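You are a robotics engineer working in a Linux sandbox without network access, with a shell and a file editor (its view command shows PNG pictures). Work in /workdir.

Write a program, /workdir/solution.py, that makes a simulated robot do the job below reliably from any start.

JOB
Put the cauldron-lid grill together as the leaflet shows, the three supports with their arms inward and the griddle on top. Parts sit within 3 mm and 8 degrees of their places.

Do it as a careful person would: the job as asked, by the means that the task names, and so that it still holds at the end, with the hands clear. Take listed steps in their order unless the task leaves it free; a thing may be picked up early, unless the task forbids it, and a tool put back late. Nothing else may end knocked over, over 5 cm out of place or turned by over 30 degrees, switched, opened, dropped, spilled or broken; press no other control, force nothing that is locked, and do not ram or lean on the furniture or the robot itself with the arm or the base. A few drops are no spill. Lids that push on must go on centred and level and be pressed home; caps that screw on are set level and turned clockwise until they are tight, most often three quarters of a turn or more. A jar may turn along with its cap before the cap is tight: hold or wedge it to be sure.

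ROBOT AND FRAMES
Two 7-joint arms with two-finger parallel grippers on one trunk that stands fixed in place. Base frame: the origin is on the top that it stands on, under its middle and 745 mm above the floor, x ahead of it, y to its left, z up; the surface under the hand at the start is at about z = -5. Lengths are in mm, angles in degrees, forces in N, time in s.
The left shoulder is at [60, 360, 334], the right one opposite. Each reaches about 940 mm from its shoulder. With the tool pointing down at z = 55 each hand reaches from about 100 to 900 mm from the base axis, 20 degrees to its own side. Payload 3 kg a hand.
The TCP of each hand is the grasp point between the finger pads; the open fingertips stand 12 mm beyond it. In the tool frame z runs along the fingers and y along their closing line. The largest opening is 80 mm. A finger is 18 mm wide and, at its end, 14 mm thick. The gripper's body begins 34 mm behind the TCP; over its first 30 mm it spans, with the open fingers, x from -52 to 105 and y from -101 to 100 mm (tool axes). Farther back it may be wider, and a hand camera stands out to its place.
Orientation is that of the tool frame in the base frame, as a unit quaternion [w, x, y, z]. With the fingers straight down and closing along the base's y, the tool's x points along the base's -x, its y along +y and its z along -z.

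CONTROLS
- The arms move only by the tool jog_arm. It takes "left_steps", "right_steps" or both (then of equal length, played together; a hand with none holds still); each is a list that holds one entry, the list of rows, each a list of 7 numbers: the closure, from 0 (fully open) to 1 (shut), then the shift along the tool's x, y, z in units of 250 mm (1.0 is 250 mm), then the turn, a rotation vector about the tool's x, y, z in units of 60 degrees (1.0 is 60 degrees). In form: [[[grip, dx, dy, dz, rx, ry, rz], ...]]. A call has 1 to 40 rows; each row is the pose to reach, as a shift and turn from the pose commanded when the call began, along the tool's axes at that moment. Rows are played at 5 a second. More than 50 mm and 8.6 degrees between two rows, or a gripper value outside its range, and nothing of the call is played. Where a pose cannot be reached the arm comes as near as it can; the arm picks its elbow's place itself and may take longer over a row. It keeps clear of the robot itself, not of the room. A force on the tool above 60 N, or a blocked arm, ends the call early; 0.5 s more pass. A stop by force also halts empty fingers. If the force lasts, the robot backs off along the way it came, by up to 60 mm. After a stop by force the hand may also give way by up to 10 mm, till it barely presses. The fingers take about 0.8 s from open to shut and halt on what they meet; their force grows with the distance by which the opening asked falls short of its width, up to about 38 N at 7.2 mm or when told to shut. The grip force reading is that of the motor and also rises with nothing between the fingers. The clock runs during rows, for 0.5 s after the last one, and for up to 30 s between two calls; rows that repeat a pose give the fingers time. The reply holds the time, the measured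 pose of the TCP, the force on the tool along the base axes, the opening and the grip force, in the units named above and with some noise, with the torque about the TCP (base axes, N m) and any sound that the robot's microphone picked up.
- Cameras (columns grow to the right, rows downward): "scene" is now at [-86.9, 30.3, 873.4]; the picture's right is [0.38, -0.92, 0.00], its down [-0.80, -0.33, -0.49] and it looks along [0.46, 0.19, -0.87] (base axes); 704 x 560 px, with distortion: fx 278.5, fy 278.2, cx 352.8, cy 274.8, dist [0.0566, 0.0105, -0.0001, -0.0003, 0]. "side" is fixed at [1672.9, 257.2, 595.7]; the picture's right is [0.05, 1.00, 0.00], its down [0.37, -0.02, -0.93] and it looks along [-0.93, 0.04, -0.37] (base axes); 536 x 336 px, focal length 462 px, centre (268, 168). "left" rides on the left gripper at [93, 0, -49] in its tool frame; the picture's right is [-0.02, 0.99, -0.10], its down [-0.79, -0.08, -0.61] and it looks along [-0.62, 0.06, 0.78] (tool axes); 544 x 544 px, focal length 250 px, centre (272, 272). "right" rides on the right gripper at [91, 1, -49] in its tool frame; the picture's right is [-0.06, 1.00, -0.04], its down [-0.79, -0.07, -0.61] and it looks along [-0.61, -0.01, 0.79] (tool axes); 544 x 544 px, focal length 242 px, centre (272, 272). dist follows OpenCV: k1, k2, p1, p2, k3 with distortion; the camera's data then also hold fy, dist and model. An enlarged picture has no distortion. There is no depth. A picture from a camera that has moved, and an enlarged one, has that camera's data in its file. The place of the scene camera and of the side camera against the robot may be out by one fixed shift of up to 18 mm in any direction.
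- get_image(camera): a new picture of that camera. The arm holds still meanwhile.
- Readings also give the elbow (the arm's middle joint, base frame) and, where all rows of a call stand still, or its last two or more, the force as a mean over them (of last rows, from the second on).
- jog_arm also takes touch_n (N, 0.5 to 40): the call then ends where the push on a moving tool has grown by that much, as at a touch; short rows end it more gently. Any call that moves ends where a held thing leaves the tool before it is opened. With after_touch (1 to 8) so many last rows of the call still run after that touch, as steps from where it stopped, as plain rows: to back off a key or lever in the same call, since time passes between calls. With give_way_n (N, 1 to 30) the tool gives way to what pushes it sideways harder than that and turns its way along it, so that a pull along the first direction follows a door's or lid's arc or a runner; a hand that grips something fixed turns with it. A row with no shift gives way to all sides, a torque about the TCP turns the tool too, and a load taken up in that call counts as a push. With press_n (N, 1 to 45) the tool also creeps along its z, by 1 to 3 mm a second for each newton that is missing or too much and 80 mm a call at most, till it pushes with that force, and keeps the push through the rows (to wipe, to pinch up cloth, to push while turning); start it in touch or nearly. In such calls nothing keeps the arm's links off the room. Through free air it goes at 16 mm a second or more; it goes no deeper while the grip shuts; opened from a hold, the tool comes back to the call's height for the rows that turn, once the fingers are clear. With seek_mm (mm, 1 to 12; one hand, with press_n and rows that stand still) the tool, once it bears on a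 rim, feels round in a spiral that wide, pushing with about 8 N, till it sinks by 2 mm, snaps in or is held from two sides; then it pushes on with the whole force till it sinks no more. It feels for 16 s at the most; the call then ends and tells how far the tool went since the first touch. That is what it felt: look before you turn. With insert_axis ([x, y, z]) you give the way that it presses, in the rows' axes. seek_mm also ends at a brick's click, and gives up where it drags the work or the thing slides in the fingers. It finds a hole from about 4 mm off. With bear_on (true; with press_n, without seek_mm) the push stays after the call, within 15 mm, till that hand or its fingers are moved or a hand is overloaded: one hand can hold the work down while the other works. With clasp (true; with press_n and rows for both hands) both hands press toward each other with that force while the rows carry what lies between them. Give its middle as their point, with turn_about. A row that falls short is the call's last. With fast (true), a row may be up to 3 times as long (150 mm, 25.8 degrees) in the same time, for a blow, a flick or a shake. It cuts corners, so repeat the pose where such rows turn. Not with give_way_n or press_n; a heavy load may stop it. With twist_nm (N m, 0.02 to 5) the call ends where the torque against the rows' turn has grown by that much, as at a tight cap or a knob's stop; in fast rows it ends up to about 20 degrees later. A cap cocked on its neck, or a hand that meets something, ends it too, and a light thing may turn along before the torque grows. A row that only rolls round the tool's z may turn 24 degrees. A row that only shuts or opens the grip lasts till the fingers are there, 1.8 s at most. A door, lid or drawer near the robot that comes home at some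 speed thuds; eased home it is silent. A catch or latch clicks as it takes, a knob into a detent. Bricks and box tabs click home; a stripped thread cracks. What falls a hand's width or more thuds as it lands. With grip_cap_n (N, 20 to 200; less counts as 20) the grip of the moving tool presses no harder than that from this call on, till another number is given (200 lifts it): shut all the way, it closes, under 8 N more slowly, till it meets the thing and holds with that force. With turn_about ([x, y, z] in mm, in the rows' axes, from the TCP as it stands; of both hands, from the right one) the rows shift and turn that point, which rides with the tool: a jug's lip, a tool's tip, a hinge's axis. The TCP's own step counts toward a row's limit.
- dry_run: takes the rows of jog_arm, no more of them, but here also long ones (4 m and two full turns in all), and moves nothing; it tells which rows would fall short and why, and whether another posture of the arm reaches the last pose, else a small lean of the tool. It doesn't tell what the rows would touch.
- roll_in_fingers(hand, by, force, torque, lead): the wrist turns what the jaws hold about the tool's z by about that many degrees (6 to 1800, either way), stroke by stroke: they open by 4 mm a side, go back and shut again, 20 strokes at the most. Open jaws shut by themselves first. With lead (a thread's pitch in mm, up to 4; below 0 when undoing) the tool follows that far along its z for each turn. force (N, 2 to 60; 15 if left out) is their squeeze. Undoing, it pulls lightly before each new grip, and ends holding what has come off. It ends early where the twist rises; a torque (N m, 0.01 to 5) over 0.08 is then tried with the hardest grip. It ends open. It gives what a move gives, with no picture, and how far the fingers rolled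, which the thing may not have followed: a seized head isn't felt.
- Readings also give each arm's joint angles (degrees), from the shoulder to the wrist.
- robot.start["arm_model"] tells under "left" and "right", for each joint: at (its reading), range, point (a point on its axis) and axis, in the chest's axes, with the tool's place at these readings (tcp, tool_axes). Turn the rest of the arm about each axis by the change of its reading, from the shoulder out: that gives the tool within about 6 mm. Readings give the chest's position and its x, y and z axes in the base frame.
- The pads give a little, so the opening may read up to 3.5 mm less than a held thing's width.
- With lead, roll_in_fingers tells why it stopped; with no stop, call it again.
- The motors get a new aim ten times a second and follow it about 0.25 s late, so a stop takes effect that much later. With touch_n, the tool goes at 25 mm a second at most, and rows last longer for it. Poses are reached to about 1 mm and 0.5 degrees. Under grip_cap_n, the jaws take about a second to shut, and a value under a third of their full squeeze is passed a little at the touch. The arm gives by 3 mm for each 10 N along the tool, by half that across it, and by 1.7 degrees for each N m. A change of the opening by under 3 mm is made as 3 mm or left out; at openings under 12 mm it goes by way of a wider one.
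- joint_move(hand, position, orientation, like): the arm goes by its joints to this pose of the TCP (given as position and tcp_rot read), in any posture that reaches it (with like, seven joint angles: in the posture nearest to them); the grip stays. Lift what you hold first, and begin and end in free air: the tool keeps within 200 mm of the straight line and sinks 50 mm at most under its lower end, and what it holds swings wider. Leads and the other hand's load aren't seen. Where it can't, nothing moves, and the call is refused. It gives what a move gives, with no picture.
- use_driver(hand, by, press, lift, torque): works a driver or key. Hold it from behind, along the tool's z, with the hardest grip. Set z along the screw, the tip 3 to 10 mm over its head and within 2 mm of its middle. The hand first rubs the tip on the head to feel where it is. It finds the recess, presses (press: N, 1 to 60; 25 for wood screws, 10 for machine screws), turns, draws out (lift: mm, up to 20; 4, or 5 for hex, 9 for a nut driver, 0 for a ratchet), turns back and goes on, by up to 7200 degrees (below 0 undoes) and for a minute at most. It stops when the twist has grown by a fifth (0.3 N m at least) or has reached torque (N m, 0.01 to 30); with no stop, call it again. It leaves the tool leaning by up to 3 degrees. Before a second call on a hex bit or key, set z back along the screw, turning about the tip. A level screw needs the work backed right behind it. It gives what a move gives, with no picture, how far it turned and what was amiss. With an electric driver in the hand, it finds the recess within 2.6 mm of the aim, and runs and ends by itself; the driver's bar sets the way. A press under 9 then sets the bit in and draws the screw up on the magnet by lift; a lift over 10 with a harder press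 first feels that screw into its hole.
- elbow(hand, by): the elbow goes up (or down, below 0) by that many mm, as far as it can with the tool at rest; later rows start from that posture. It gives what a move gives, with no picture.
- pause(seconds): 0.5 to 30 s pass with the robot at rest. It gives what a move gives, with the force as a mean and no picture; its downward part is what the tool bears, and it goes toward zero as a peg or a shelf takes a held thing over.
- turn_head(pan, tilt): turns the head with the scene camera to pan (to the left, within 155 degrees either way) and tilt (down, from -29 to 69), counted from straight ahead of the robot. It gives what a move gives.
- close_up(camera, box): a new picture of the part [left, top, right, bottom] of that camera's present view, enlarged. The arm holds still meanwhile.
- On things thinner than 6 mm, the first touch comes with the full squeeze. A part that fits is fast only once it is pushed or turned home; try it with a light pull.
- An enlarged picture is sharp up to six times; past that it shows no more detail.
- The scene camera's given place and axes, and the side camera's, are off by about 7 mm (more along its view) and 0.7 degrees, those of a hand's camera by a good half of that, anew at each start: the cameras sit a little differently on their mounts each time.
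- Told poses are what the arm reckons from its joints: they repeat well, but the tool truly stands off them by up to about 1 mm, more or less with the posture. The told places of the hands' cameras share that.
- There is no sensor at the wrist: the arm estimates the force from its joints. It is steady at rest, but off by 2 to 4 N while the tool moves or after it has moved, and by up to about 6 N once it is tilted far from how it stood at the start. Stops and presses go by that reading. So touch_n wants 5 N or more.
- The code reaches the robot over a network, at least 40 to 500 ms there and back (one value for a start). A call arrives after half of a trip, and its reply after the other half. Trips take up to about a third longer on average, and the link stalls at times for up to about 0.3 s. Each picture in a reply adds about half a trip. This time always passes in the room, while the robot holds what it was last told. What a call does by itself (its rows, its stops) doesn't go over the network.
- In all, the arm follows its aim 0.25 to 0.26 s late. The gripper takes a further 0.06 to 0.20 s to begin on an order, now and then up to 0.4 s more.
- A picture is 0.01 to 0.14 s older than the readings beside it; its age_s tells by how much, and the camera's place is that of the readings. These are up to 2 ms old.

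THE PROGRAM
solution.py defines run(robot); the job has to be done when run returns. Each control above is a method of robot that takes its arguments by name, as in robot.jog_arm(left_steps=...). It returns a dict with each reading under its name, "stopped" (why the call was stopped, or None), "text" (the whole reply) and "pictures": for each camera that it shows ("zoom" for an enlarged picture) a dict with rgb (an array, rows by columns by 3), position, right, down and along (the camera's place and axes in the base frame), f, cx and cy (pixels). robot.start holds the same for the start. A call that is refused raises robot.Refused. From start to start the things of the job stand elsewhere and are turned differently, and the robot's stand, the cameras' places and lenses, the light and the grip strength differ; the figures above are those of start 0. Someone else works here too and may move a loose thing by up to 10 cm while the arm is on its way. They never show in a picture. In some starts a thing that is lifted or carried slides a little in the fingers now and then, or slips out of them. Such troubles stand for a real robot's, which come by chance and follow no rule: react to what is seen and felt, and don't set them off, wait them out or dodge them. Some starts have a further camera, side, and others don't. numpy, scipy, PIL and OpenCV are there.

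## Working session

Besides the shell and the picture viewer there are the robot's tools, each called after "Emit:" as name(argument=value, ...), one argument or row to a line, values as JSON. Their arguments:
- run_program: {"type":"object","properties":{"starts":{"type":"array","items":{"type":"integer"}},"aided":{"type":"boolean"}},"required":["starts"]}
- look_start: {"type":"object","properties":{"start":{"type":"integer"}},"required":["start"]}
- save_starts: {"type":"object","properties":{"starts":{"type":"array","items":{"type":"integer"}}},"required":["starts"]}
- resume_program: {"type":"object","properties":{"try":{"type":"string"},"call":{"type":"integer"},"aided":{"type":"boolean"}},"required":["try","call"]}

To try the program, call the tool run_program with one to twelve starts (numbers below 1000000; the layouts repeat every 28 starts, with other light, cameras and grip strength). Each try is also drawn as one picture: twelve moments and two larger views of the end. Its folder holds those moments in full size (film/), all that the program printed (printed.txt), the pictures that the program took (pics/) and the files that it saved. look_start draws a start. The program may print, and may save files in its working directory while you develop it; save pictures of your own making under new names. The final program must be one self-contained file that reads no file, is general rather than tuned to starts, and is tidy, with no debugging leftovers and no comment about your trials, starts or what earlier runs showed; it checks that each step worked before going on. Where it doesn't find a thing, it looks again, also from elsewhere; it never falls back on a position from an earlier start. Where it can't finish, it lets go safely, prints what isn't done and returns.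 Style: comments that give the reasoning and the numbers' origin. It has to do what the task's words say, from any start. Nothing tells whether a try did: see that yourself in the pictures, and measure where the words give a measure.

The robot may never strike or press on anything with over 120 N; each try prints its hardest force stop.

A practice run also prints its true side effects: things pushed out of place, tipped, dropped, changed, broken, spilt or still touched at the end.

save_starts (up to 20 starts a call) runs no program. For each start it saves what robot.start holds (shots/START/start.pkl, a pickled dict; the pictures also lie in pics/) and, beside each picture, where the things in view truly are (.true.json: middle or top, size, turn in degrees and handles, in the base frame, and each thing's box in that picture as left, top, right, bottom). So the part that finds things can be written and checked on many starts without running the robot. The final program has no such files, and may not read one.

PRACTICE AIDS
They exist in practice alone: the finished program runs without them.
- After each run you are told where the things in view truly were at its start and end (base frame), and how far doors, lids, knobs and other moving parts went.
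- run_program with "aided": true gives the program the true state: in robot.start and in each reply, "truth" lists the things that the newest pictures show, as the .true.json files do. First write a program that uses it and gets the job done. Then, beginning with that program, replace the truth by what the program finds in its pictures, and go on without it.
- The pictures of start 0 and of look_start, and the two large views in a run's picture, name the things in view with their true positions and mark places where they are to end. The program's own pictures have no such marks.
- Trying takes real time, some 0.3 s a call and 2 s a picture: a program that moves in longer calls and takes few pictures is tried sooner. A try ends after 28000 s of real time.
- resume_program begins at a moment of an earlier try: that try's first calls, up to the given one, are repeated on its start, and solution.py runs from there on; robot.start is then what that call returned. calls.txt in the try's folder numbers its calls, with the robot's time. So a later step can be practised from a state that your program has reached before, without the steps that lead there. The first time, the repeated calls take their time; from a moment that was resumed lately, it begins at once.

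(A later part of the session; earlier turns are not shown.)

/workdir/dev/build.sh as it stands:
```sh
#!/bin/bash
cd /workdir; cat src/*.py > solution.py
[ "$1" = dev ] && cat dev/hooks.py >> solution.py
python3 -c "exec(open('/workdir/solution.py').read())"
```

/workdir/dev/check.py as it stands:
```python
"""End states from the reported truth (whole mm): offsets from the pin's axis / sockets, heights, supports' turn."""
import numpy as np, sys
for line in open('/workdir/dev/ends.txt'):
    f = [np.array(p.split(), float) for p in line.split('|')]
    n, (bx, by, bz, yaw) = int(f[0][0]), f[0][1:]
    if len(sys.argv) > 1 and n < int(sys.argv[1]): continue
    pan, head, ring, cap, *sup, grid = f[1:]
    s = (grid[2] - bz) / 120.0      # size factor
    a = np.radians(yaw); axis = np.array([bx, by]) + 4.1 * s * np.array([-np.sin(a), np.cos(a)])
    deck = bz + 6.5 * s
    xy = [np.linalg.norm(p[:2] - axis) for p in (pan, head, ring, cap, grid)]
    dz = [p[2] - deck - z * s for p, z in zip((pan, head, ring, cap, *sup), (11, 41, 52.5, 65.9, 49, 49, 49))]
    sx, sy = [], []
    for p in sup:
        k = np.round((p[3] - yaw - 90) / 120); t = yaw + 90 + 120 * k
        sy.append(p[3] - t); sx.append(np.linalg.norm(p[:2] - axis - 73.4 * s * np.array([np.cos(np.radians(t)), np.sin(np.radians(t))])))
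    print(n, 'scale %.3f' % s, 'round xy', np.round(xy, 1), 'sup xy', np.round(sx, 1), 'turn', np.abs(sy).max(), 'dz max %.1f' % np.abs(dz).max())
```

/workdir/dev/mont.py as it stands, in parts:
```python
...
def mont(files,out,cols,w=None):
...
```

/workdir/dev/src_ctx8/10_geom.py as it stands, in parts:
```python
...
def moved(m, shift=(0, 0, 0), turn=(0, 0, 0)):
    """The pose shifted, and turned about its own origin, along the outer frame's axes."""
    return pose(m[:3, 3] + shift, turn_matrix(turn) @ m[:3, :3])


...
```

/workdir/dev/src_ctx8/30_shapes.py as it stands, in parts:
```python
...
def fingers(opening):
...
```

```bash
cd /workdir
cat >> dev/ends.txt <<'E'
216 424 202 40 41 | 421 204 58 | 420 205 88 | 420 206 100 | 420 206 113 | 397 135 96 -109 | 372 261 96 131 | 493 220 96 11 | 421 204 162
217 441 159 42 35 | 439 162 59 | 439 163 89 | 439 162 100 | 439 163 113 | 408 97 96 -115 | 397 222 96 125 | 510 170 96 5 | 437 163 161
218 510 120 37 -174 | 509 116 56 | 510 115 87 | 511 116 100 | 511 115 114 | 573 161 96 36 | 438 148 96 156 | 518 38 96 -84 | 509 116 165
219 517 84 34 19 | 516 88 51 | 515 87 80 | 515 87 92 | 515 87 105 | 469 33 88 -131 | 492 156 88 109 | 586 75 88 -11 | 515 88 152
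220 455 56 40 6 | 455 61 59 | 455 60 91 | 456 60 103 | 455 60 117 | 393 15 99 -144 | 525 29 99 -24 | 446 137 99 96 | 455 60 168
221 367 219 40 31 | 366 222 57 | 365 222 86 | 364 223 97 | 364 222 110 | 329 283 94 121 | 436 223 94 1 | 330 160 94 -119 | 366 222 157
E
python3 dev/check.py 216
```

```text
216 scale 1.017 round xy [1.2 1.3 1.5 1.5 1.2] sup xy [0.4 0.6 1.6] turn 0.0 dz max 0.6
217 scale 0.992 round xy [0.5 0.7 0.5 0.7 1.8] sup xy [0.6 0.1 1.8] turn 0.0 dz max 1.0
218 scale 1.067 round xy [1.5 0.8 0.6 0.8 1.5] sup xy [1.  1.1 0.7] turn 0.0 dz max 0.7
219 scale 0.983 round xy [0.4 1.1 1.1 1.1 0.7] sup xy [0.7 0.2 1.1] turn 0.0 dz max 0.7
220 scale 1.067 round xy [0.8 0.6 1.5 0.6 0.6] sup xy [1.9 1.2 1.3] turn 0.0 dz max 0.3
221 scale 0.975 round xy [1.1 0.4 1.1 1.  1.1] sup xy [1.2 0.8 0.3] turn 0.0 dz max 0.6
```

Emit:
run_program(
  starts=[222,223,224,225,226,227],
)

```text
start 222: the program ran to its end; ended at 928 s after 570 calls; force stops 0; side effects: none; picture: runs/037_start222/film.png
truly, at the start (base frame, mm): grill body middle [320.0, -301.0, 43.0], turned -36.0 degrees; drip pan middle [128.0, -107.0, 20.0], turned 25.0 degrees; burner head middle [503.0, -319.0, 35.0], turned -162.0 degrees; flame ring middle [640.0, -484.0, 16.0], turned 64.0 degrees; burner cap middle [577.0, -441.0, 17.0], turned -169.0 degrees; lid support middle [198.0, 68.0, 58.0], turned 52.0 degrees; lid support middle [241.0, 34.0, 58.0], turned 52.0 degrees; lid support middle [284.0, 0.0, 58.0], turned 52.0 degrees; cauldron lid griddle middle [696.0, -295.0, 36.0], turned -132.0 degrees; grill leaflet middle [765.0, -115.0, 128.0], turned -38.0 degrees; burner parts board middle [625.0, -359.0, 5.0], turned -38.0 degrees
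truly, at the end (base frame, mm): grill body middle [320.0, -301.0, 43.0], turned -36.0 degrees; drip pan middle [323.0, -298.0, 60.0], turned 49.0 degrees; burner head middle [323.0, -298.0, 90.0], turned 178.0 degrees; flame ring middle [323.0, -298.0, 102.0], turned 87.0 degrees; burner cap middle [323.0, -298.0, 115.0], turned -145.0 degrees; lid support middle [250.0, -290.0, 98.0], turned 174.0 degrees; lid support middle [353.0, -365.0, 98.0], turned -66.0 degrees; lid support middle [366.0, -239.0, 98.0], turned 54.0 degrees; cauldron lid griddle middle [322.0, -298.0, 163.0], turned -124.0 degrees
Trying again: the griddle is not in the fingers.
The grill is together.

start 223: the program ran to its end; ended at 869 s after 549 calls; force stops 0; side effects: none; picture: runs/037_start223/film.png
truly, at the start (base frame, mm): grill body middle [480.0, 162.0, 38.0], turned 26.0 degrees; drip pan middle [301.0, 3.0, 15.0], turned -4.0 degrees; burner head middle [690.0, 244.0, 30.0], turned -164.0 degrees; flame ring middle [755.0, 270.0, 10.0], turned 119.0 degrees; burner cap middle [825.0, 308.0, 11.0], turned -165.0 degrees; lid support middle [158.0, 118.0, 54.0], turned 112.0 degrees; lid support middle [212.0, 139.0, 54.0], turned 112.0 degrees; lid support middle [265.0, 161.0, 54.0], turned 112.0 degrees; cauldron lid griddle middle [648.0, 386.0, 31.0], turned 162.0 degrees; grill leaflet middle [506.0, 569.0, 116.0], turned 30.0 degrees; burner parts board middle [697.0, 355.0, -2.0], turned 33.0 degrees
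truly, at the end (base frame, mm): grill body middle [480.0, 162.0, 38.0], turned 26.0 degrees; drip pan middle [479.0, 166.0, 57.0], turned -8.0 degrees; burner head middle [479.0, 166.0, 88.0], turned -180.0 degrees; flame ring middle [479.0, 166.0, 100.0], turned 99.0 degrees; burner cap middle [479.0, 166.0, 114.0], turned 173.0 degrees; lid support middle [435.0, 103.0, 96.0], turned -124.0 degrees; lid support middle [555.0, 160.0, 96.0], turned -5.0 degrees; lid support middle [446.0, 235.0, 96.0], turned 116.0 degrees; cauldron lid griddle middle [480.0, 165.0, 164.0], turned 131.0 degrees
Trying again: the griddle is not in the fingers.
The grill is together.

start 224: the program ran to its end; ended at 846 s after 523 calls; force stops 0; side effects: none; picture: runs/037_start224/film.png
truly, at the start (base frame, mm): grill body middle [425.0, 184.0, 40.0], turned 26.0 degrees; drip pan middle [240.0, 50.0, 17.0], turned -163.0 degrees; burner head middle [590.0, 319.0, 31.0], turned -103.0 degrees; flame ring middle [688.0, 266.0, 12.0], turned 143.0 degrees; burner cap middle [777.0, 342.0, 11.0], turned 14.0 degrees; lid support middle [87.0, 114.0, 55.0], turned 128.0 degrees; lid support middle [132.0, 150.0, 55.0], turned 128.0 degrees; lid support middle [176.0, 185.0, 55.0], turned 128.0 degrees; cauldron lid griddle middle [593.0, 474.0, 32.0], turned 85.0 degrees; grill leaflet middle [395.0, 565.0, 121.0], turned 34.0 degrees; burner parts board middle [619.0, 360.0, 0.0], turned 34.0 degrees
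truly, at the end (base frame, mm): grill body middle [425.0, 184.0, 40.0], turned 26.0 degrees; drip pan middle [423.0, 187.0, 58.0], turned -176.0 degrees; burner head middle [424.0, 187.0, 89.0], turned -122.0 degrees; flame ring middle [425.0, 187.0, 101.0], turned 123.0 degrees; burner cap middle [425.0, 188.0, 115.0], turned 72.0 degrees; lid support middle [381.0, 125.0, 97.0], turned -124.0 degrees; lid support middle [499.0, 183.0, 97.0], turned -4.0 degrees; lid support middle [391.0, 256.0, 97.0], turned 116.0 degrees; cauldron lid griddle middle [423.0, 187.0, 164.0], turned 52.0 degrees
The grill is together.

start 225: the program ran to its end; ended at 1179 s after 692 calls; force stops 0; side effects: none; picture: runs/037_start225/film.png
truly, at the start (base frame, mm): grill body middle [437.0, 155.0, 36.0], turned 132.0 degrees; drip pan middle [217.0, -18.0, 14.0], turned 55.0 degrees; burner head middle [651.0, 257.0, 29.0], turned -95.0 degrees; flame ring middle [732.0, 369.0, 11.0], turned 112.0 degrees; burner cap middle [465.0, 369.0, 11.0], turned 65.0 degrees; lid support middle [109.0, 57.0, 51.0], turned 132.0 degrees; lid support middle [149.0, 93.0, 51.0], turned 132.0 degrees; lid support middle [188.0, 130.0, 51.0], turned 132.0 degrees; cauldron lid griddle middle [580.0, 428.0, 30.0], turned -23.0 degrees; grill leaflet middle [389.0, 578.0, 122.0], turned 38.0 degrees; burner parts board middle [605.0, 353.0, -1.0], turned 43.0 degrees; grill parts board middle [207.0, 29.0, 6.0], turned 42.0 degrees
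truly, at the end (base frame, mm): grill body middle [437.0, 155.0, 36.0], turned 132.0 degrees; drip pan middle [435.0, 152.0, 53.0], turned 92.0 degrees; burner head middle [434.0, 152.0, 82.0], turned -112.0 degrees; flame ring middle [434.0, 152.0, 94.0], turned 74.0 degrees; burner cap middle [434.0, 152.0, 107.0], turned 32.0 degrees; lid support middle [502.0, 130.0, 90.0], turned -18.0 degrees; lid support middle [381.0, 105.0, 90.0], turned -138.0 degrees; lid support middle [419.0, 223.0, 90.0], turned 102.0 degrees; cauldron lid griddle middle [434.0, 153.0, 154.0], turned -56.0 degrees
Trying again: the drip pan is not in the fingers.
Trying again: the lid support doesn't go down into its place.
Trying again: the lid support is not in the fingers.
The grill is together.

start 226: the program ran to its end; ended at 783 s after 516 calls; force stops 0; side effects: none; picture: runs/037_start226/film.png
truly, at the start (base frame, mm): grill body middle [499.0, -9.0, 42.0], turned -161.0 degrees; drip pan middle [242.0, -8.0, 19.0], turned 173.0 degrees; burner head middle [683.0, 7.0, 33.0], turned 37.0 degrees; flame ring middle [859.0, 114.0, 14.0], turned 78.0 degrees; burner cap middle [758.0, 30.0, 14.0], turned 136.0 degrees; lid support middle [167.0, 160.0, 57.0], turned 92.0 degrees; lid support middle [224.0, 162.0, 57.0], turned 92.0 degrees; lid support middle [282.0, 164.0, 57.0], turned 92.0 degrees; cauldron lid griddle middle [744.0, 222.0, 34.0], turned 30.0 degrees; grill leaflet middle [656.0, 435.0, 124.0], turned 12.0 degrees; burner parts board middle [740.0, 141.0, 2.0], turned 20.0 degrees; grill parts board middle [227.0, 70.0, 10.0], turned 2.0 degrees
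truly, at the end (base frame, mm): grill body middle [499.0, -9.0, 42.0], turned -161.0 degrees; drip pan middle [500.0, -13.0, 60.0], turned -168.0 degrees; burner head middle [501.0, -12.0, 92.0], turned 27.0 degrees; flame ring middle [501.0, -12.0, 104.0], turned 44.0 degrees; burner cap middle [501.0, -13.0, 118.0], turned 125.0 degrees; lid support middle [425.0, 2.0, 100.0], turned 169.0 degrees; lid support middle [526.0, -85.0, 100.0], turned -71.0 degrees; lid support middle [550.0, 45.0, 100.0], turned 49.0 degrees; cauldron lid griddle middle [500.0, -13.0, 168.0], turned 4.0 degrees
The grill is together.

start 227: the program ran to its end; ended at 836 s after 554 calls; force stops 0; side effects: none; picture: runs/037_start227/film.png
truly, at the start (base frame, mm): grill body middle [427.0, 157.0, 40.0], turned 30.0 degrees; drip pan middle [254.0, -55.0, 17.0], turned 14.0 degrees; burner head middle [593.0, 190.0, 31.0], turned 2.0 degrees; flame ring middle [501.0, 350.0, 12.0], turned 74.0 degrees; burner cap middle [695.0, 267.0, 12.0], turned -147.0 degrees; lid support middle [104.0, 108.0, 56.0], turned 122.0 degrees; lid support middle [153.0, 138.0, 56.0], turned 122.0 degrees; lid support middle [201.0, 168.0, 56.0], turned 122.0 degrees; cauldron lid griddle middle [684.0, 426.0, 32.0], turned -179.0 degrees; grill leaflet middle [450.0, 546.0, 124.0], turned 31.0 degrees; burner parts board middle [646.0, 325.0, 0.0], turned 29.0 degrees
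truly, at the end (base frame, mm): grill body middle [427.0, 157.0, 40.0], turned 30.0 degrees; drip pan middle [425.0, 161.0, 59.0], turned 59.0 degrees; burner head middle [425.0, 160.0, 90.0], turned -16.0 degrees; flame ring middle [425.0, 160.0, 102.0], turned 40.0 degrees; burner cap middle [425.0, 160.0, 116.0], turned -162.0 degrees; lid support middle [386.0, 95.0, 98.0], turned -120.0 degrees; lid support middle [501.0, 161.0, 98.0], turned -1.0 degrees; lid support middle [388.0, 227.0, 98.0], turned 120.0 degrees; cauldron lid griddle middle [425.0, 160.0, 166.0], turned 152.0 degrees
Trying again: the flame ring has moved.
The grill is together.
```

```bash
cd /workdir
cat >> dev/ends.txt <<'E'
222 320 -301 43 -36 | 323 -298 60 | 323 -298 90 | 323 -298 102 | 323 -298 115 | 250 -290 98 174 | 353 -365 98 -66 | 366 -239 98 54 | 322 -298 163
223 480 162 38 26 | 479 166 57 | 479 166 88 | 479 166 100 | 479 166 114 | 435 103 96 -124 | 555 160 96 -5 | 446 235 96 116 | 480 165 164
224 425 184 40 26 | 423 187 58 | 424 187 89 | 425 187 101 | 425 188 115 | 381 125 97 -124 | 499 183 97 -4 | 391 256 97 116 | 423 187 164
225 437 155 36 132 | 435 152 53 | 434 152 82 | 434 152 94 | 434 152 107 | 502 130 90 -18 | 381 105 90 -138 | 419 223 90 102 | 434 153 154
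226 499 -9 42 -161 | 500 -13 60 | 501 -12 92 | 501 -12 104 | 501 -13 118 | 425 2 100 169 | 526 -85 100 -71 | 550 45 100 49 | 500 -13 168
227 427 157 40 30 | 425 161 59 | 425 160 90 | 425 160 102 | 425 160 116 | 386 95 98 -120 | 501 161 98 -1 | 388 227 98 120 | 425 160 166
E
python3 dev/check.py 222; sed -n 440,470p runs/037_start225/calls.txt | cut -c1-120; ls runs/037_start225/pics/*zoom.png | wc -l
```

```text
222 scale 1.000 round xy [0.7 0.7 0.7 0.7 0.5] sup xy [0.6 0.8 0.8] turn 0.0 dz max 0.5
223 scale 1.050 round xy [0.9 0.9 0.9 0.9 2.1] sup xy [1.  0.5 1.7] turn 1.0 dz max 0.6
224 scale 1.033 round xy [0.8 1.2 2.  1.9 0.8] sup xy [0.3 0.5 1.1] turn 0.0 dz max 0.4
225 scale 0.983 round xy [1.  0.3 0.3 0.3 0.7] sup xy [0.6 1.2 0.1] turn 0.0 dz max 0.7
226 scale 1.050 round xy [0.4 1.2 1.2 0.6 0.4] sup xy [0.4 1.1 1. ] turn 0.0 dz max 0.4
227 scale 1.050 round xy [0.3 0.7 0.7 0.7 0.7] sup xy [1.1 1.  1.8] turn 1.0 dz max 0.6
440 761.4 s close_up
441 762.9 s jog_arm
442 763.9 s jog_arm
443 764.9 s jog_arm
444 766.7 s jog_arm
445 768.3 s jog_arm
446 768.6 s close_up
447 769.0 s close_up
448 770.6 s jog_arm
449 771.6 s jog_arm
450 772.6 s jog_arm
451 774.5 s jog_arm
452 776.1 s jog_arm
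453 776.4 s close_up
454 776.8 s close_up
455 778.4 s jog_arm
456 779.4 s jog_arm
457 780.4 s jog_arm
458 782.4 s jog_arm
459 784.0 s jog_arm
460 784.3 s close_up
461 784.8 s close_up
462 786.4 s jog_arm
463 787.3 s jog_arm
464 788.3 s jog_arm
465 790.1 s jog_arm
466 791.9 s jog_arm
467 796.0 s jog_arm
468 800.4 s jog_arm
469 806.2 s jog_arm
470 806.5 s close_up
132
```

View /workdir/runs/037_start225/film.png

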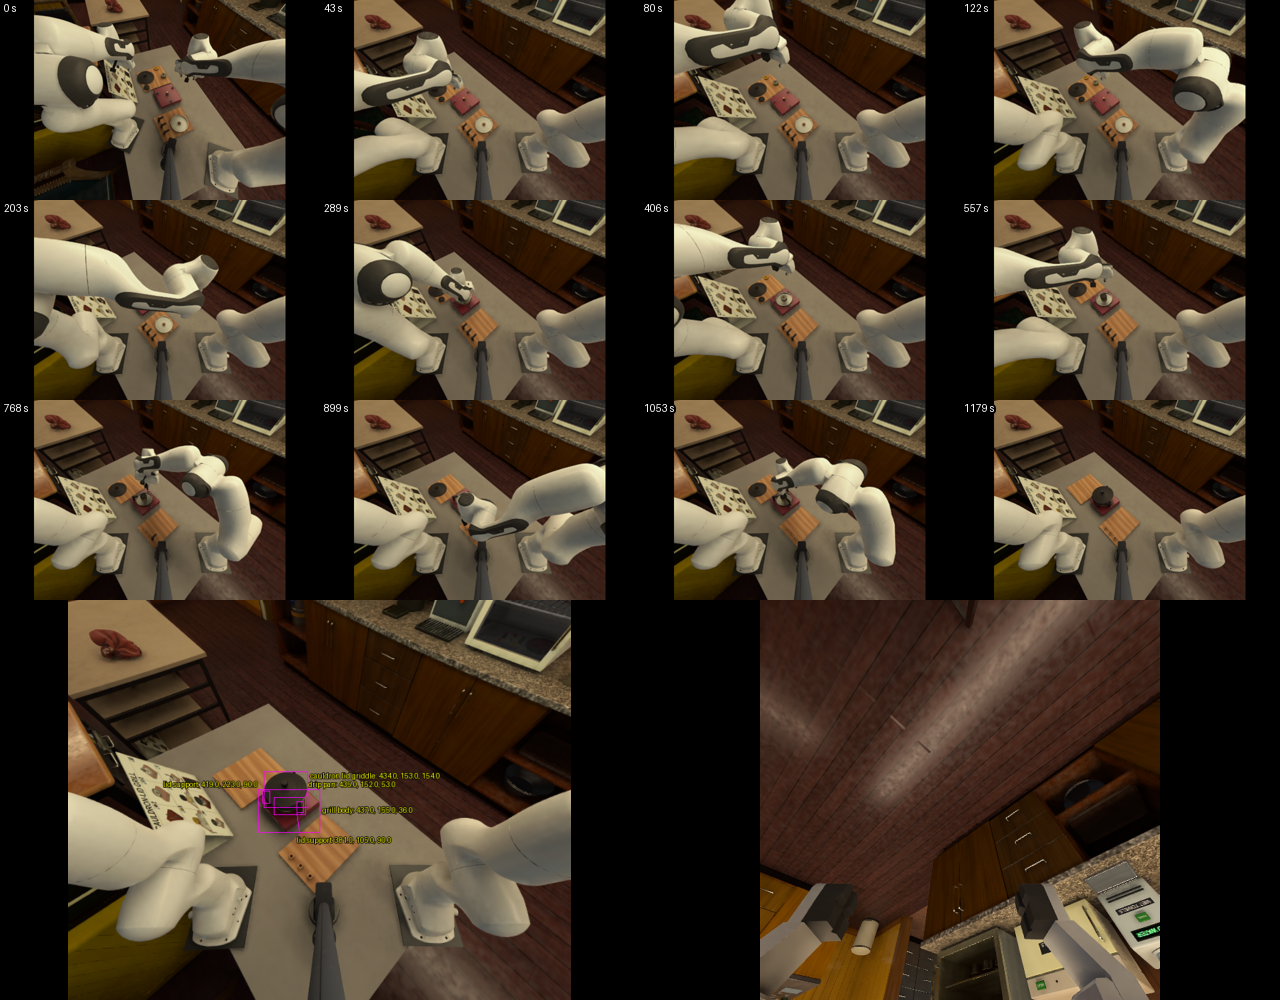

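```bash
cd /workdir && sed -n 385,520p runs/037_start225/calls.txt | awk '{printf "%s:%s:%s ", $1,$2,substr($4,1,5)} END{print ""}'; ls runs/037_start225/pics/*zoom.png | sed 's/.*\///; s/_zoom.png//' | tr '\n' ' '; cat dev/mont.py
```

```text
385:684.7:jog_a 386:686.3:jog_a 387:686.6:close 388:691.6:jog_a 389:692.0:dry_r 390:692.3:dry_r 391:692.6:dry_r 392:694.8:jog_a 393:696.4:jog_a 394:700.8:jog_a 395:701.1:close 396:702.8:jog_a 397:705.5:jog_a 398:706.8:jog_a 399:708.6:jog_a 400:710.6:jog_a 401:711.8:jog_a 402:712.1:close 403:713.2:jog_a 404:717.5:jog_a 405:721.9:jog_a 406:722.2:close 407:722.6:close 408:723.8:jog_a 409:725.0:jog_a 410:729.3:jog_a 411:729.6:close 412:730.0:close 413:731.6:jog_a 414:732.6:jog_a 415:733.6:jog_a 416:735.5:jog_a 417:737.1:jog_a 418:737.4:close 419:737.8:close 420:739.4:jog_a 421:740.4:jog_a 422:741.4:jog_a 423:743.3:jog_a 424:744.9:jog_a 425:745.1:close 426:745.6:close 427:747.1:jog_a 428:748.1:jog_a 429:749.1:jog_a 430:750.9:jog_a 431:752.6:jog_a 432:752.9:close 433:753.4:close 434:755.0:jog_a 435:756.0:jog_a 436:757.0:jog_a 437:759.0:jog_a 438:760.6:jog_a 439:760.9:close 440:761.4:close 441:762.9:jog_a 442:763.9:jog_a 443:764.9:jog_a 444:766.7:jog_a 445:768.3:jog_a 446:768.6:close 447:769.0:close 448:770.6:jog_a 449:771.6:jog_a 450:772.6:jog_a 451:774.5:jog_a 452:776.1:jog_a 453:776.4:close 454:776.8:close 455:778.4:jog_a 456:779.4:jog_a 457:780.4:jog_a 458:782.4:jog_a 459:784.0:jog_a 460:784.3:close 461:784.8:close 462:786.4:jog_a 463:787.3:jog_a 464:788.3:jog_a 465:790.1:jog_a 466:791.9:jog_a 467:796.0:jog_a 468:800.4:jog_a 469:806.2:jog_a 470:806.5:close 471:808.1:jog_a 472:809.1:jog_a 473:810.1:jog_a 474:811.8:jog_a 475:813.5:jog_a 476:813.8:close 477:815.3:jog_a 478:816.3:jog_a 479:817.3:jog_a 480:819.0:jog_a 481:820.8:jog_a 482:821.1:close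 483:822.6:jog_a 484:823.6:jog_a 485:824.6:jog_a 486:826.2:jog_a 487:828.2:jog_a 488:829.4:jog_a 489:831.2:jog_a 490:832.6:jog_a 491:834.6:jog_a 492:838.3:jog_a 493:838.6:dry_r 494:838.9:dry_r 495:841.1:jog_a 496:842.8:jog_a 497:843.1:close 498:844.9:jog_a 499:845.2:dry_r 500:845.5:dry_r 501:850.5:jog_a 502:852.3:jog_a 503:852.6:close 504:858.2:jog_a 505:858.5:dry_r 506:858.8:dry_r 507:859.0:dry_r 508:860.9:jog_a 509:862.3:jog_a 510:866.8:jog_a 511:867.0:close 512:868.6:jog_a 513:871.2:jog_a 514:873.1:jog_a 515:874.7:jog_a 516:876.4:pause 517:878.2:jog_a 518:880.3:jog_a 519:884.2:jog_a 520:884.6:dry_r 
014 015 016 017 018 019 026 031 037 043 050 061 066 072 078 084 092 093 094 095 096 097 103 110 117 123 137 143 149 155 163 166 170 186 191 197 202 210 218 221 222 226 227 242 247 253 258 266 273 276 277 282 283 297 303 308 314 321 329 332 333 337 338 353 358 368 374 382 390 393 394 398 399 414 419 424 430 439 446 450 451 456 457 463 464 470 471 477 478 484 485 492 493 499 500 506 507 516 523 529 544 551 559 572 579 588 595 598 599 603 604 619 624 629 635 645 652 656 657 661 662 677 682 691 696 703 708 715 718 722 736 742 import sys,cv2,numpy as np
def mont(files,out,cols,w=None):
    ims=[cv2.imread(f) if isinstance(f,str) else f for f in files]
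    if w: ims=[cv2.resize(i,(w,int(i.shape[0]*w/i.shape[1])),interpolation=cv2.INTER_AREA if w<i.shape[1] else cv2.INTER_CUBIC) for i in ims]
    H=max(i.shape[0] for i in ims);W=max(i.shape[1] for i in ims)
    rows=(len(ims)+cols-1)//cols
    M=np.zeros((rows*H,cols*W,3),np.uint8)
    for k,i in enumerate(ims):
        M[k//cols*H:k//cols*H+i.shape[0],k%cols*W:k%cols*W+i.shape[1]]=i
    cv2.imwrite(out,M)
if __name__=='__main__':
    mont(sys.argv[4:],sys.argv[1],int(sys.argv[2]),int(sys.argv[3]) or None)
```

```bash
cd /workdir && python3 - <<'E'
import cv2,sys
sys.path.insert(0,'dev')
from mont import mont
ns=[424,430,439,446,450,451,456,457,463,464,506,507,516,523,529,544,551,559,572,579]
ims=[]
for n in ns:
    im=cv2.imread(f'runs/037_start225/pics/{n:03d}_zoom.png')
    im=cv2.convertScaleAbs(im,alpha=1.6)
    cv2.putText(im,str(n),(8,40),0,1.3,(0,255,255),3); ims.append(im)
mont(ims,'/tmp/m.png',5,330)
E
```

```text
(no output)
```

View /tmp/m.png

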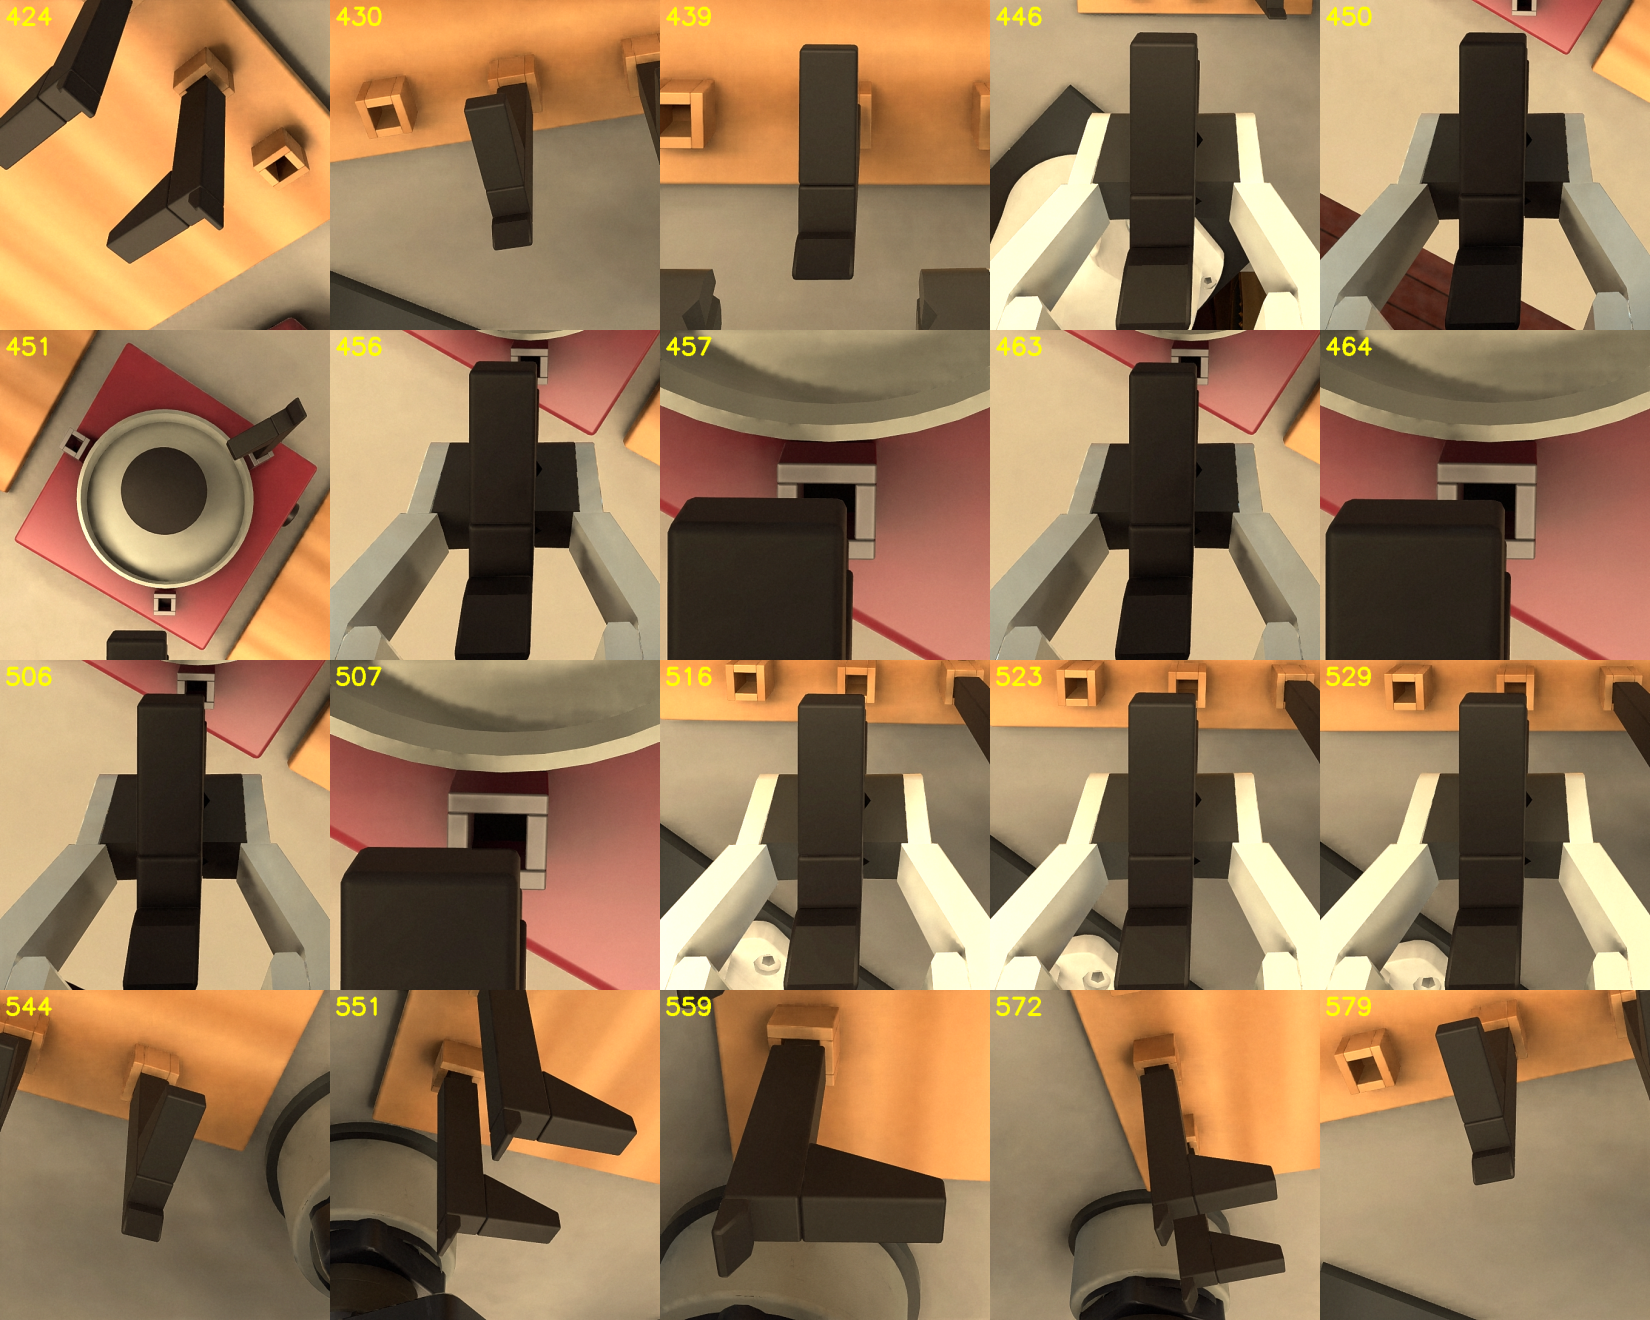

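```bash
cd /workdir
cmp solution.py dev/solution_ctx8.py && cat dev/hooks.py && dev/build.sh dev
```

```text
# ======== dev hooks
import time as _time, pickle as _pickle, traceback as _tb, sys as _sys
np.set_printoptions(precision=2, suppress=True, linewidth=200)
_T0=_time.time(); _N=[0]; _TRUTH={}
def _log(*a): print('[%4.0f]'%(_time.time()-_T0),*a)
def _pp(m): return '%s %s'%(m[:3,3].round(2),turn_vector(m).round(2))
def _sol(sh): return next((n for n,k in globals().items() if isinstance(k,Kind) and k.shape.solids is sh.solids or isinstance(k,Shape) and k.solids is sh.solids),'BODY' if sh.lines is BODY.lines else 'HAND')
def _save(view,items,label):
    _N[0]+=1
    _pickle.dump(dict(png=cv2.imencode('.png',view.rgb)[1],cam=(view.camera,view.f,view.centre),label=label,items=[(_sol(s),s.scale,a) for s,a in items],screens=[(_sol(c.shape),c.shape.scale,inv(c.back)) for c,_,_ in view.screens],gap=getattr(view,'gap',0),truth=getattr(view,'truth',None)),open('v%03d.pkl'%_N[0],'wb'))
    return _N[0]
_refine=refine
def refine(views,shape,at,*a):
    found,r=_refine(views,shape,at,*a)
    name=_sys._getframe(1).f_code.co_name
    if name in ('pick','sight_body','aim','scene'):
        n=[_save(v,[(shape,r)],'%s %.2f'%(name,found)) for v in views if name!='scene']
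        _log('  fit',name,n,'found %.2f'%found,(r-at)[:3,3],turn_vector(r@inv(at)),'like %.2f'%likeness(views[0],shape,r) if name=='pick' else '')
    return found,r
_judge=judge
def _off(t,truth):
    P=t.shape.points; c=apply(t.at,(P.min(0)+P.max(0))/2)
    d=[c-x['centre'] for x in truth or [] if x['name'].endswith(t.kind.name)]
    return min(d,key=norm).round() if d else ''
def judge(views,part,poses):
    r=_judge(views,part,poses)
    if _sys._getframe(1).f_code.co_name=='polish': return r
    n=[_save(v,[(t.shown,t.at) for t in r[:1]],part.kind.name+' %.2f'%(r[0].found if r else 0)) for v in views if v.size[0]<1000]
    _log('  find',part.kind.name,n,[round(float(likeness(v,r[0].shown,r[0].at)),2) for v in views if r],*['%.2f %s tilt %.0f;'%(t.found,t.place.round(1),angle_between(t.at[:3,2],UP)) for t in r[:4 if part.kind is SUPPORT else 2]],'off',_off(r[0],getattr(views[-1],'truth',None)) if r else '')
    return r
_polish=polish
def polish(views,t):
    r=_polish(views,t)
    if r is not t: _log('  polished %.2f -> %.2f'%(t.found,r.found),r.place.round(1),'tilt %.0f'%angle_between(r.at[:3,2],UP),'off',_off(r,getattr(views[-1],'truth',None)))
    return r
def _wrap(cls,name,before=None,after=None):
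    old=getattr(cls,name)
    def new(self,*a,**k):
        if before: before(self,*a,**k)
        r=old(self,*a,**k)
        if after: after(r,self,*a,**k)
        return r
    setattr(cls,name,new)
_wrap(Arm,'read',after=lambda r,arm,reply:setattr(arm,'text',reply.get('text','')))
_wrap(Arm,'reaches',after=lambda r,arm,*a:r or _log('   dry run fails',arm.side,_pp(a[-1])))
def _sound(arm): return ' '.join(l for l in arm.text.split('\n') if 'sound' in l or 'heard' in l)
def _played(r,arm,tools,**o):
    e=arm.tool[:3,3]-tools[-1][:3,3]
    _log('    %s n%d ->%s err %s rot %.1f gap %.1f F %s'%(arm.side[0],len(tools),tools[-1][:3,3].round(1),e.round(1),norm(turn_vector(inv(tools[-1])@arm.tool)),arm.gap,arm.force.round(0)),'T' if o else '',(arm.stopped or '')[:120].replace('the force on the tool changed by as much as was asked','TOUCH').split('; the comm')[0],_sound(arm))
_wrap(Arm,'play',after=_played)
def _looked(r,arm,*a,**k): r.gap=arm.gap; r.truth=_TRUTH.get('last')
_wrap(Arm,'look',after=_looked)
_wrap(Arm,'travel',after=lambda r,arm,*a:_log('    travel',arm.side,arm.joints.round()))
_wrap(Job,'plan',after=lambda rs,j,t,*a,**k:[_log(' plan',t.kind.name,r.arm.side,'cost %.1f width %.1f pitch %.0f yaw %.0f'%(r.cost,r.width,np.degrees(np.arcsin(r.grasp[2,0])),heading(-(t.at@r.grasp)[:,0])),'seat',_pp(r.seat)) for r in rs])
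_wrap(Job,'step',before=lambda j:_log('STEP',j.to_do()[0].name))
def _seated(r,j,t):
    m=min((inv(j.body.at@s)@t.at for s in j.seats(t.kind)),key=lambda m:norm(m[:3,3]))
    if norm(m[:3,3])<30: _log(' seated',r,m[:3,3].round(1),'tilt %.1f yaw %.0f'%(angle_between(m[:3,2],UP),heading(m[:,0])))
_wrap(Job,'seated',after=_seated)
_fh=fit_held; _FH=[]
def fit_held(view,shape,tool,held):
    r=_fh(view,shape,tool,held); _FH.append((r[0],view,shape,r[1])); return r
def _held(load,_old=Load.sight):
    _FH.clear(); held=load.held
    try: return _old(load)
    finally:
        f,v,s,a=max(_FH,key=lambda e:e[0])
        _log('  held',load.thing.kind.name,_save(v,[(s,a)],'held %.2f'%f),'first %.2f best %.2f'%(_FH[0][0],f),_pp(inv(load.arm.tool)@a@inv(held)))
Load.sight=_held
_wrap(Load,'lower',after=lambda r,l,t:_log('  lowered',r,(l.thing.at-t)[:3,3].round(1)))
_overview=overview
_OV=[None]
def overview(robot,pan=0):
    _OV[0]=None; _OV[0]=_overview(robot,pan); return _OV[0]
def _surveyed(r,j,*a,**k):
    _log('survey',_save(_OV[0],[(t.shape,t.at) for t in [j.body,j.leaflet,*j.loose] if t],'survey'),[(t.kind.name[-4:],round(float(t.found),2)) for t in j.loose],'leaflet',bool(j.leaflet)); _OV[0]=None
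_wrap(Job,'survey',after=_surveyed)
_calibrate=calibrate
def calibrate(arm,body):
    b=_calibrate(arm,body); _log('calibrated',arm.side,_pp(arm.mount_error),'body',_pp(b.at),'%.4f'%b.scale); return b
_si=Setback.__init__
def _sinit(self,*a):
    _si(self,*a); _log('SETBACK',*a)
Setback.__init__=_sinit
class _Robot:
    def __init__(s,r): s.r=r
    def __getattr__(s,n): return getattr(s.r,n)
    def close_up(s,**k):
        x=s.r.close_up(**k); _TRUTH['last']=x.get('truth'); return x
_run=run
def run(robot):
    try: _run(_Robot(robot))
    except Exception: _tb.print_exc(file=_sys.stdout)
    _log('END cpu %.0f'%_time.process_time())
    print('\n'*3000)
_wrap(Arm,'swing',after=lambda r,arm,g:arm.opening==0 and _log('    swing',arm.side,arm.joints.round(),'err',(arm.tool-g)[:3,3].round(1),'gap',arm.gap,arm.stopped or ''))
_wrap(Load,'pass_on',before=lambda l,p:_log(' PASS ON',l.thing.kind.name),after=lambda r,l,p:_log(' PASSED'))
```

```bash
cd /workdir && grep -c "dev hooks" solution.py; ls runs | tail -3
```

```text
1
037_start225
037_start226
037_start227
```

Emit:
run_program(
  starts=[225,113],
  aided=true,
)

```text
start 225: the program ran to its end; ended at 1093 s after 651 calls; force stops 0; side effects: none; picture: runs/038_start225/film.png
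truly, at the start (base frame, mm): grill body middle [437.0, 155.0, 36.0], turned 132.0 degrees; drip pan middle [217.0, -18.0, 14.0], turned 55.0 degrees; burner head middle [651.0, 257.0, 29.0], turned -95.0 degrees; flame ring middle [732.0, 369.0, 11.0], turned 112.0 degrees; burner cap middle [465.0, 369.0, 11.0], turned 65.0 degrees; lid support middle [109.0, 57.0, 51.0], turned 132.0 degrees; lid support middle [149.0, 93.0, 51.0], turned 132.0 degrees; lid support middle [188.0, 130.0, 51.0], turned 132.0 degrees; cauldron lid griddle middle [580.0, 428.0, 30.0], turned -23.0 degrees; grill leaflet middle [389.0, 578.0, 122.0], turned 38.0 degrees; burner parts board middle [605.0, 353.0, -1.0], turned 43.0 degrees; grill parts board middle [207.0, 29.0, 6.0], turned 42.0 degrees
truly, at the end (base frame, mm): grill body middle [437.0, 155.0, 36.0], turned 132.0 degrees; drip pan middle [435.0, 153.0, 53.0], turned 96.0 degrees; burner head middle [434.0, 153.0, 82.0], turned -117.0 degrees; flame ring middle [433.0, 153.0, 94.0], turned 75.0 degrees; burner cap middle [434.0, 153.0, 107.0], turned 34.0 degrees; lid support middle [503.0, 130.0, 90.0], turned -18.0 degrees; lid support middle [381.0, 105.0, 90.0], turned -138.0 degrees; lid support middle [420.0, 222.0, 90.0], turned 102.0 degrees; cauldron lid griddle middle [435.0, 153.0, 154.0], turned -55.0 degrees

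start 113: the program ran to its end; ended at 947 s after 638 calls; force stops 0; side effects: none; picture: runs/038_start113/film.png
truly, at the start (base frame, mm): grill body middle [437.0, 155.0, 36.0], turned 132.0 degrees; drip pan middle [217.0, -17.0, 14.0], turned 55.0 degrees; burner head middle [651.0, 258.0, 29.0], turned -95.0 degrees; flame ring middle [732.0, 369.0, 11.0], turned 112.0 degrees; burner cap middle [465.0, 369.0, 11.0], turned 65.0 degrees; lid support middle [109.0, 57.0, 51.0], turned 132.0 degrees; lid support middle [149.0, 93.0, 51.0], turned 132.0 degrees; lid support middle [188.0, 130.0, 51.0], turned 132.0 degrees; cauldron lid griddle middle [579.0, 428.0, 30.0], turned -23.0 degrees; grill leaflet middle [388.0, 579.0, 122.0], turned 38.0 degrees; burner parts board middle [605.0, 353.0, -1.0], turned 43.0 degrees
truly, at the end (base frame, mm): grill body middle [437.0, 155.0, 36.0], turned 132.0 degrees; drip pan middle [435.0, 152.0, 53.0], turned 96.0 degrees; burner head middle [435.0, 153.0, 82.0], turned -112.0 degrees; flame ring middle [436.0, 153.0, 94.0], turned 78.0 degrees; burner cap middle [434.0, 153.0, 107.0], turned 31.0 degrees; lid support middle [503.0, 131.0, 90.0], turned -18.0 degrees; lid support middle [420.0, 223.0, 90.0], turned 102.0 degrees; lid support middle [382.0, 106.0, 90.0], turned -138.0 degrees; cauldron lid griddle middle [435.0, 154.0, 154.0], turned -55.0 degrees
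```

```bash
cd /workdir && for s in 225 113; do echo == $s; grep -n -E "SETBACK|STEP lid|plan lid|lowered" runs/038_start$s/printed.txt | cut -c1-150 | tail -24; done
```

```text
== 225
212:[ 426] SETBACK the burner cap is not in the fingers
253:[ 485]   lowered True [-0.1  0.1 -0.4]
267:[ 499] STEP lid support
277:[ 527]  plan lid support right cost 34.8 width 11.7 pitch -0 yaw 132 seat [ 74.38 -42.94   0.  ] [  0.   0. -30.]
304:[ 567]   lowered True [-0.2  0.3  0.2]
318:[ 585] STEP lid support
327:[ 606]  plan lid support right cost 66.8 width 11.7 pitch 28 yaw 132 seat [-74.38 -42.94   0.  ] [  -0.   -0. -150.]
354:[ 655]   lowered False [ 0.1  0.1 15.6]
362:[ 667]   lowered False [ 0.6 -0.1 15.7]
370:[ 679]   lowered False [ 0.5  0.4 15.8]
378:[ 691]   lowered False [ 0.2  0.1 15.6]
386:[ 702]   lowered False [ 0.5  0.3 15.8]
394:[ 714]   lowered False [ 0.3 -0.5 15.6]
402:[ 725]   lowered False [ 0.  -0.2 15.7]
410:[ 738]   lowered False [ 0.6 -0.1 16. ]
411:[ 738] SETBACK the lid support doesn't go down into its place
422:[ 769]   lowered True [-0.  -0.7  0.4]
428:[ 773] STEP lid support
439:[ 795]  plan lid support right cost 84.5 width 42.9 pitch -0 yaw -137 seat [-74.38 -42.94   0.  ] [   0.    0. -150.]
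467:[ 838]   lowered True [ 0.4 -0.   0. ]
482:[ 860] STEP lid support
491:[ 877]  plan lid support right cost 71.8 width 11.7 pitch 28 yaw 132 seat [ 0.   85.89  0.  ] [ 0.  0. 90.]
518:[ 925]   lowered True [-0.1 -0.2  0.1]
569:[1009]   lowered True [ 0.5 -0.1 -0. ]
== 113
82:[ 301]   lowered True [0.3 0.1 0.2]
130:[ 363]   lowered True [ 0.1 -0.1 -0.1]
178:[ 420]   lowered True [-0.   0.2  0.1]
226:[ 481]   lowered True [-0.2 -0.2 -0.4]
240:[ 495] STEP lid support
250:[ 520]  plan lid support right cost 37.1 width 11.7 pitch 20 yaw -47 seat [ 0.  85.8  0. ] [-0. -0. 90.]
278:[ 563]   lowered True [-0.2  0.1 -0.1]
293:[ 579] STEP lid support
302:[ 596]  plan lid support right cost 69.9 width 11.7 pitch 28 yaw 133 seat [ 74.3 -42.9  -0. ] [ -0.  -0. -30.]
329:[ 636]   lowered True [-0.4  0.1 -0.4]
343:[ 654] STEP lid support
352:[ 670]  plan lid support right cost 81.3 width 42.9 pitch -0 yaw -137 seat [-74.3 -42.9   0. ] [   0.    0. -150.]
380:[ 709]   lowered True [-0.1  0.1 -0.1]
433:[ 793]   lowered False [0.  0.5 6.2]
442:[ 813]   lowered False [ 0.4 -0.4  6.6]
449:[ 830]   lowered False [ 0.6 -0.7  8.3]
458:[ 853]   lowered False [0.6 0.2 6.7]
467:[ 873]   lowered False [-0.4 -0.4  6.7]
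476:[ 894]   lowered False [ 0.4 -0.4  7.2]
485:[ 915]   lowered False [ 0.1 -0.4  7.2]
494:[ 936]   lowered False [ 0.5 -0.3  5.5]
495:[ 936] SETBACK the griddle doesn't go down into its place
505:[ 961]   lowered True [-0.3 -0.3  0.7]
548:[1019]   lowered True [0.5 0.1 0.2]
```

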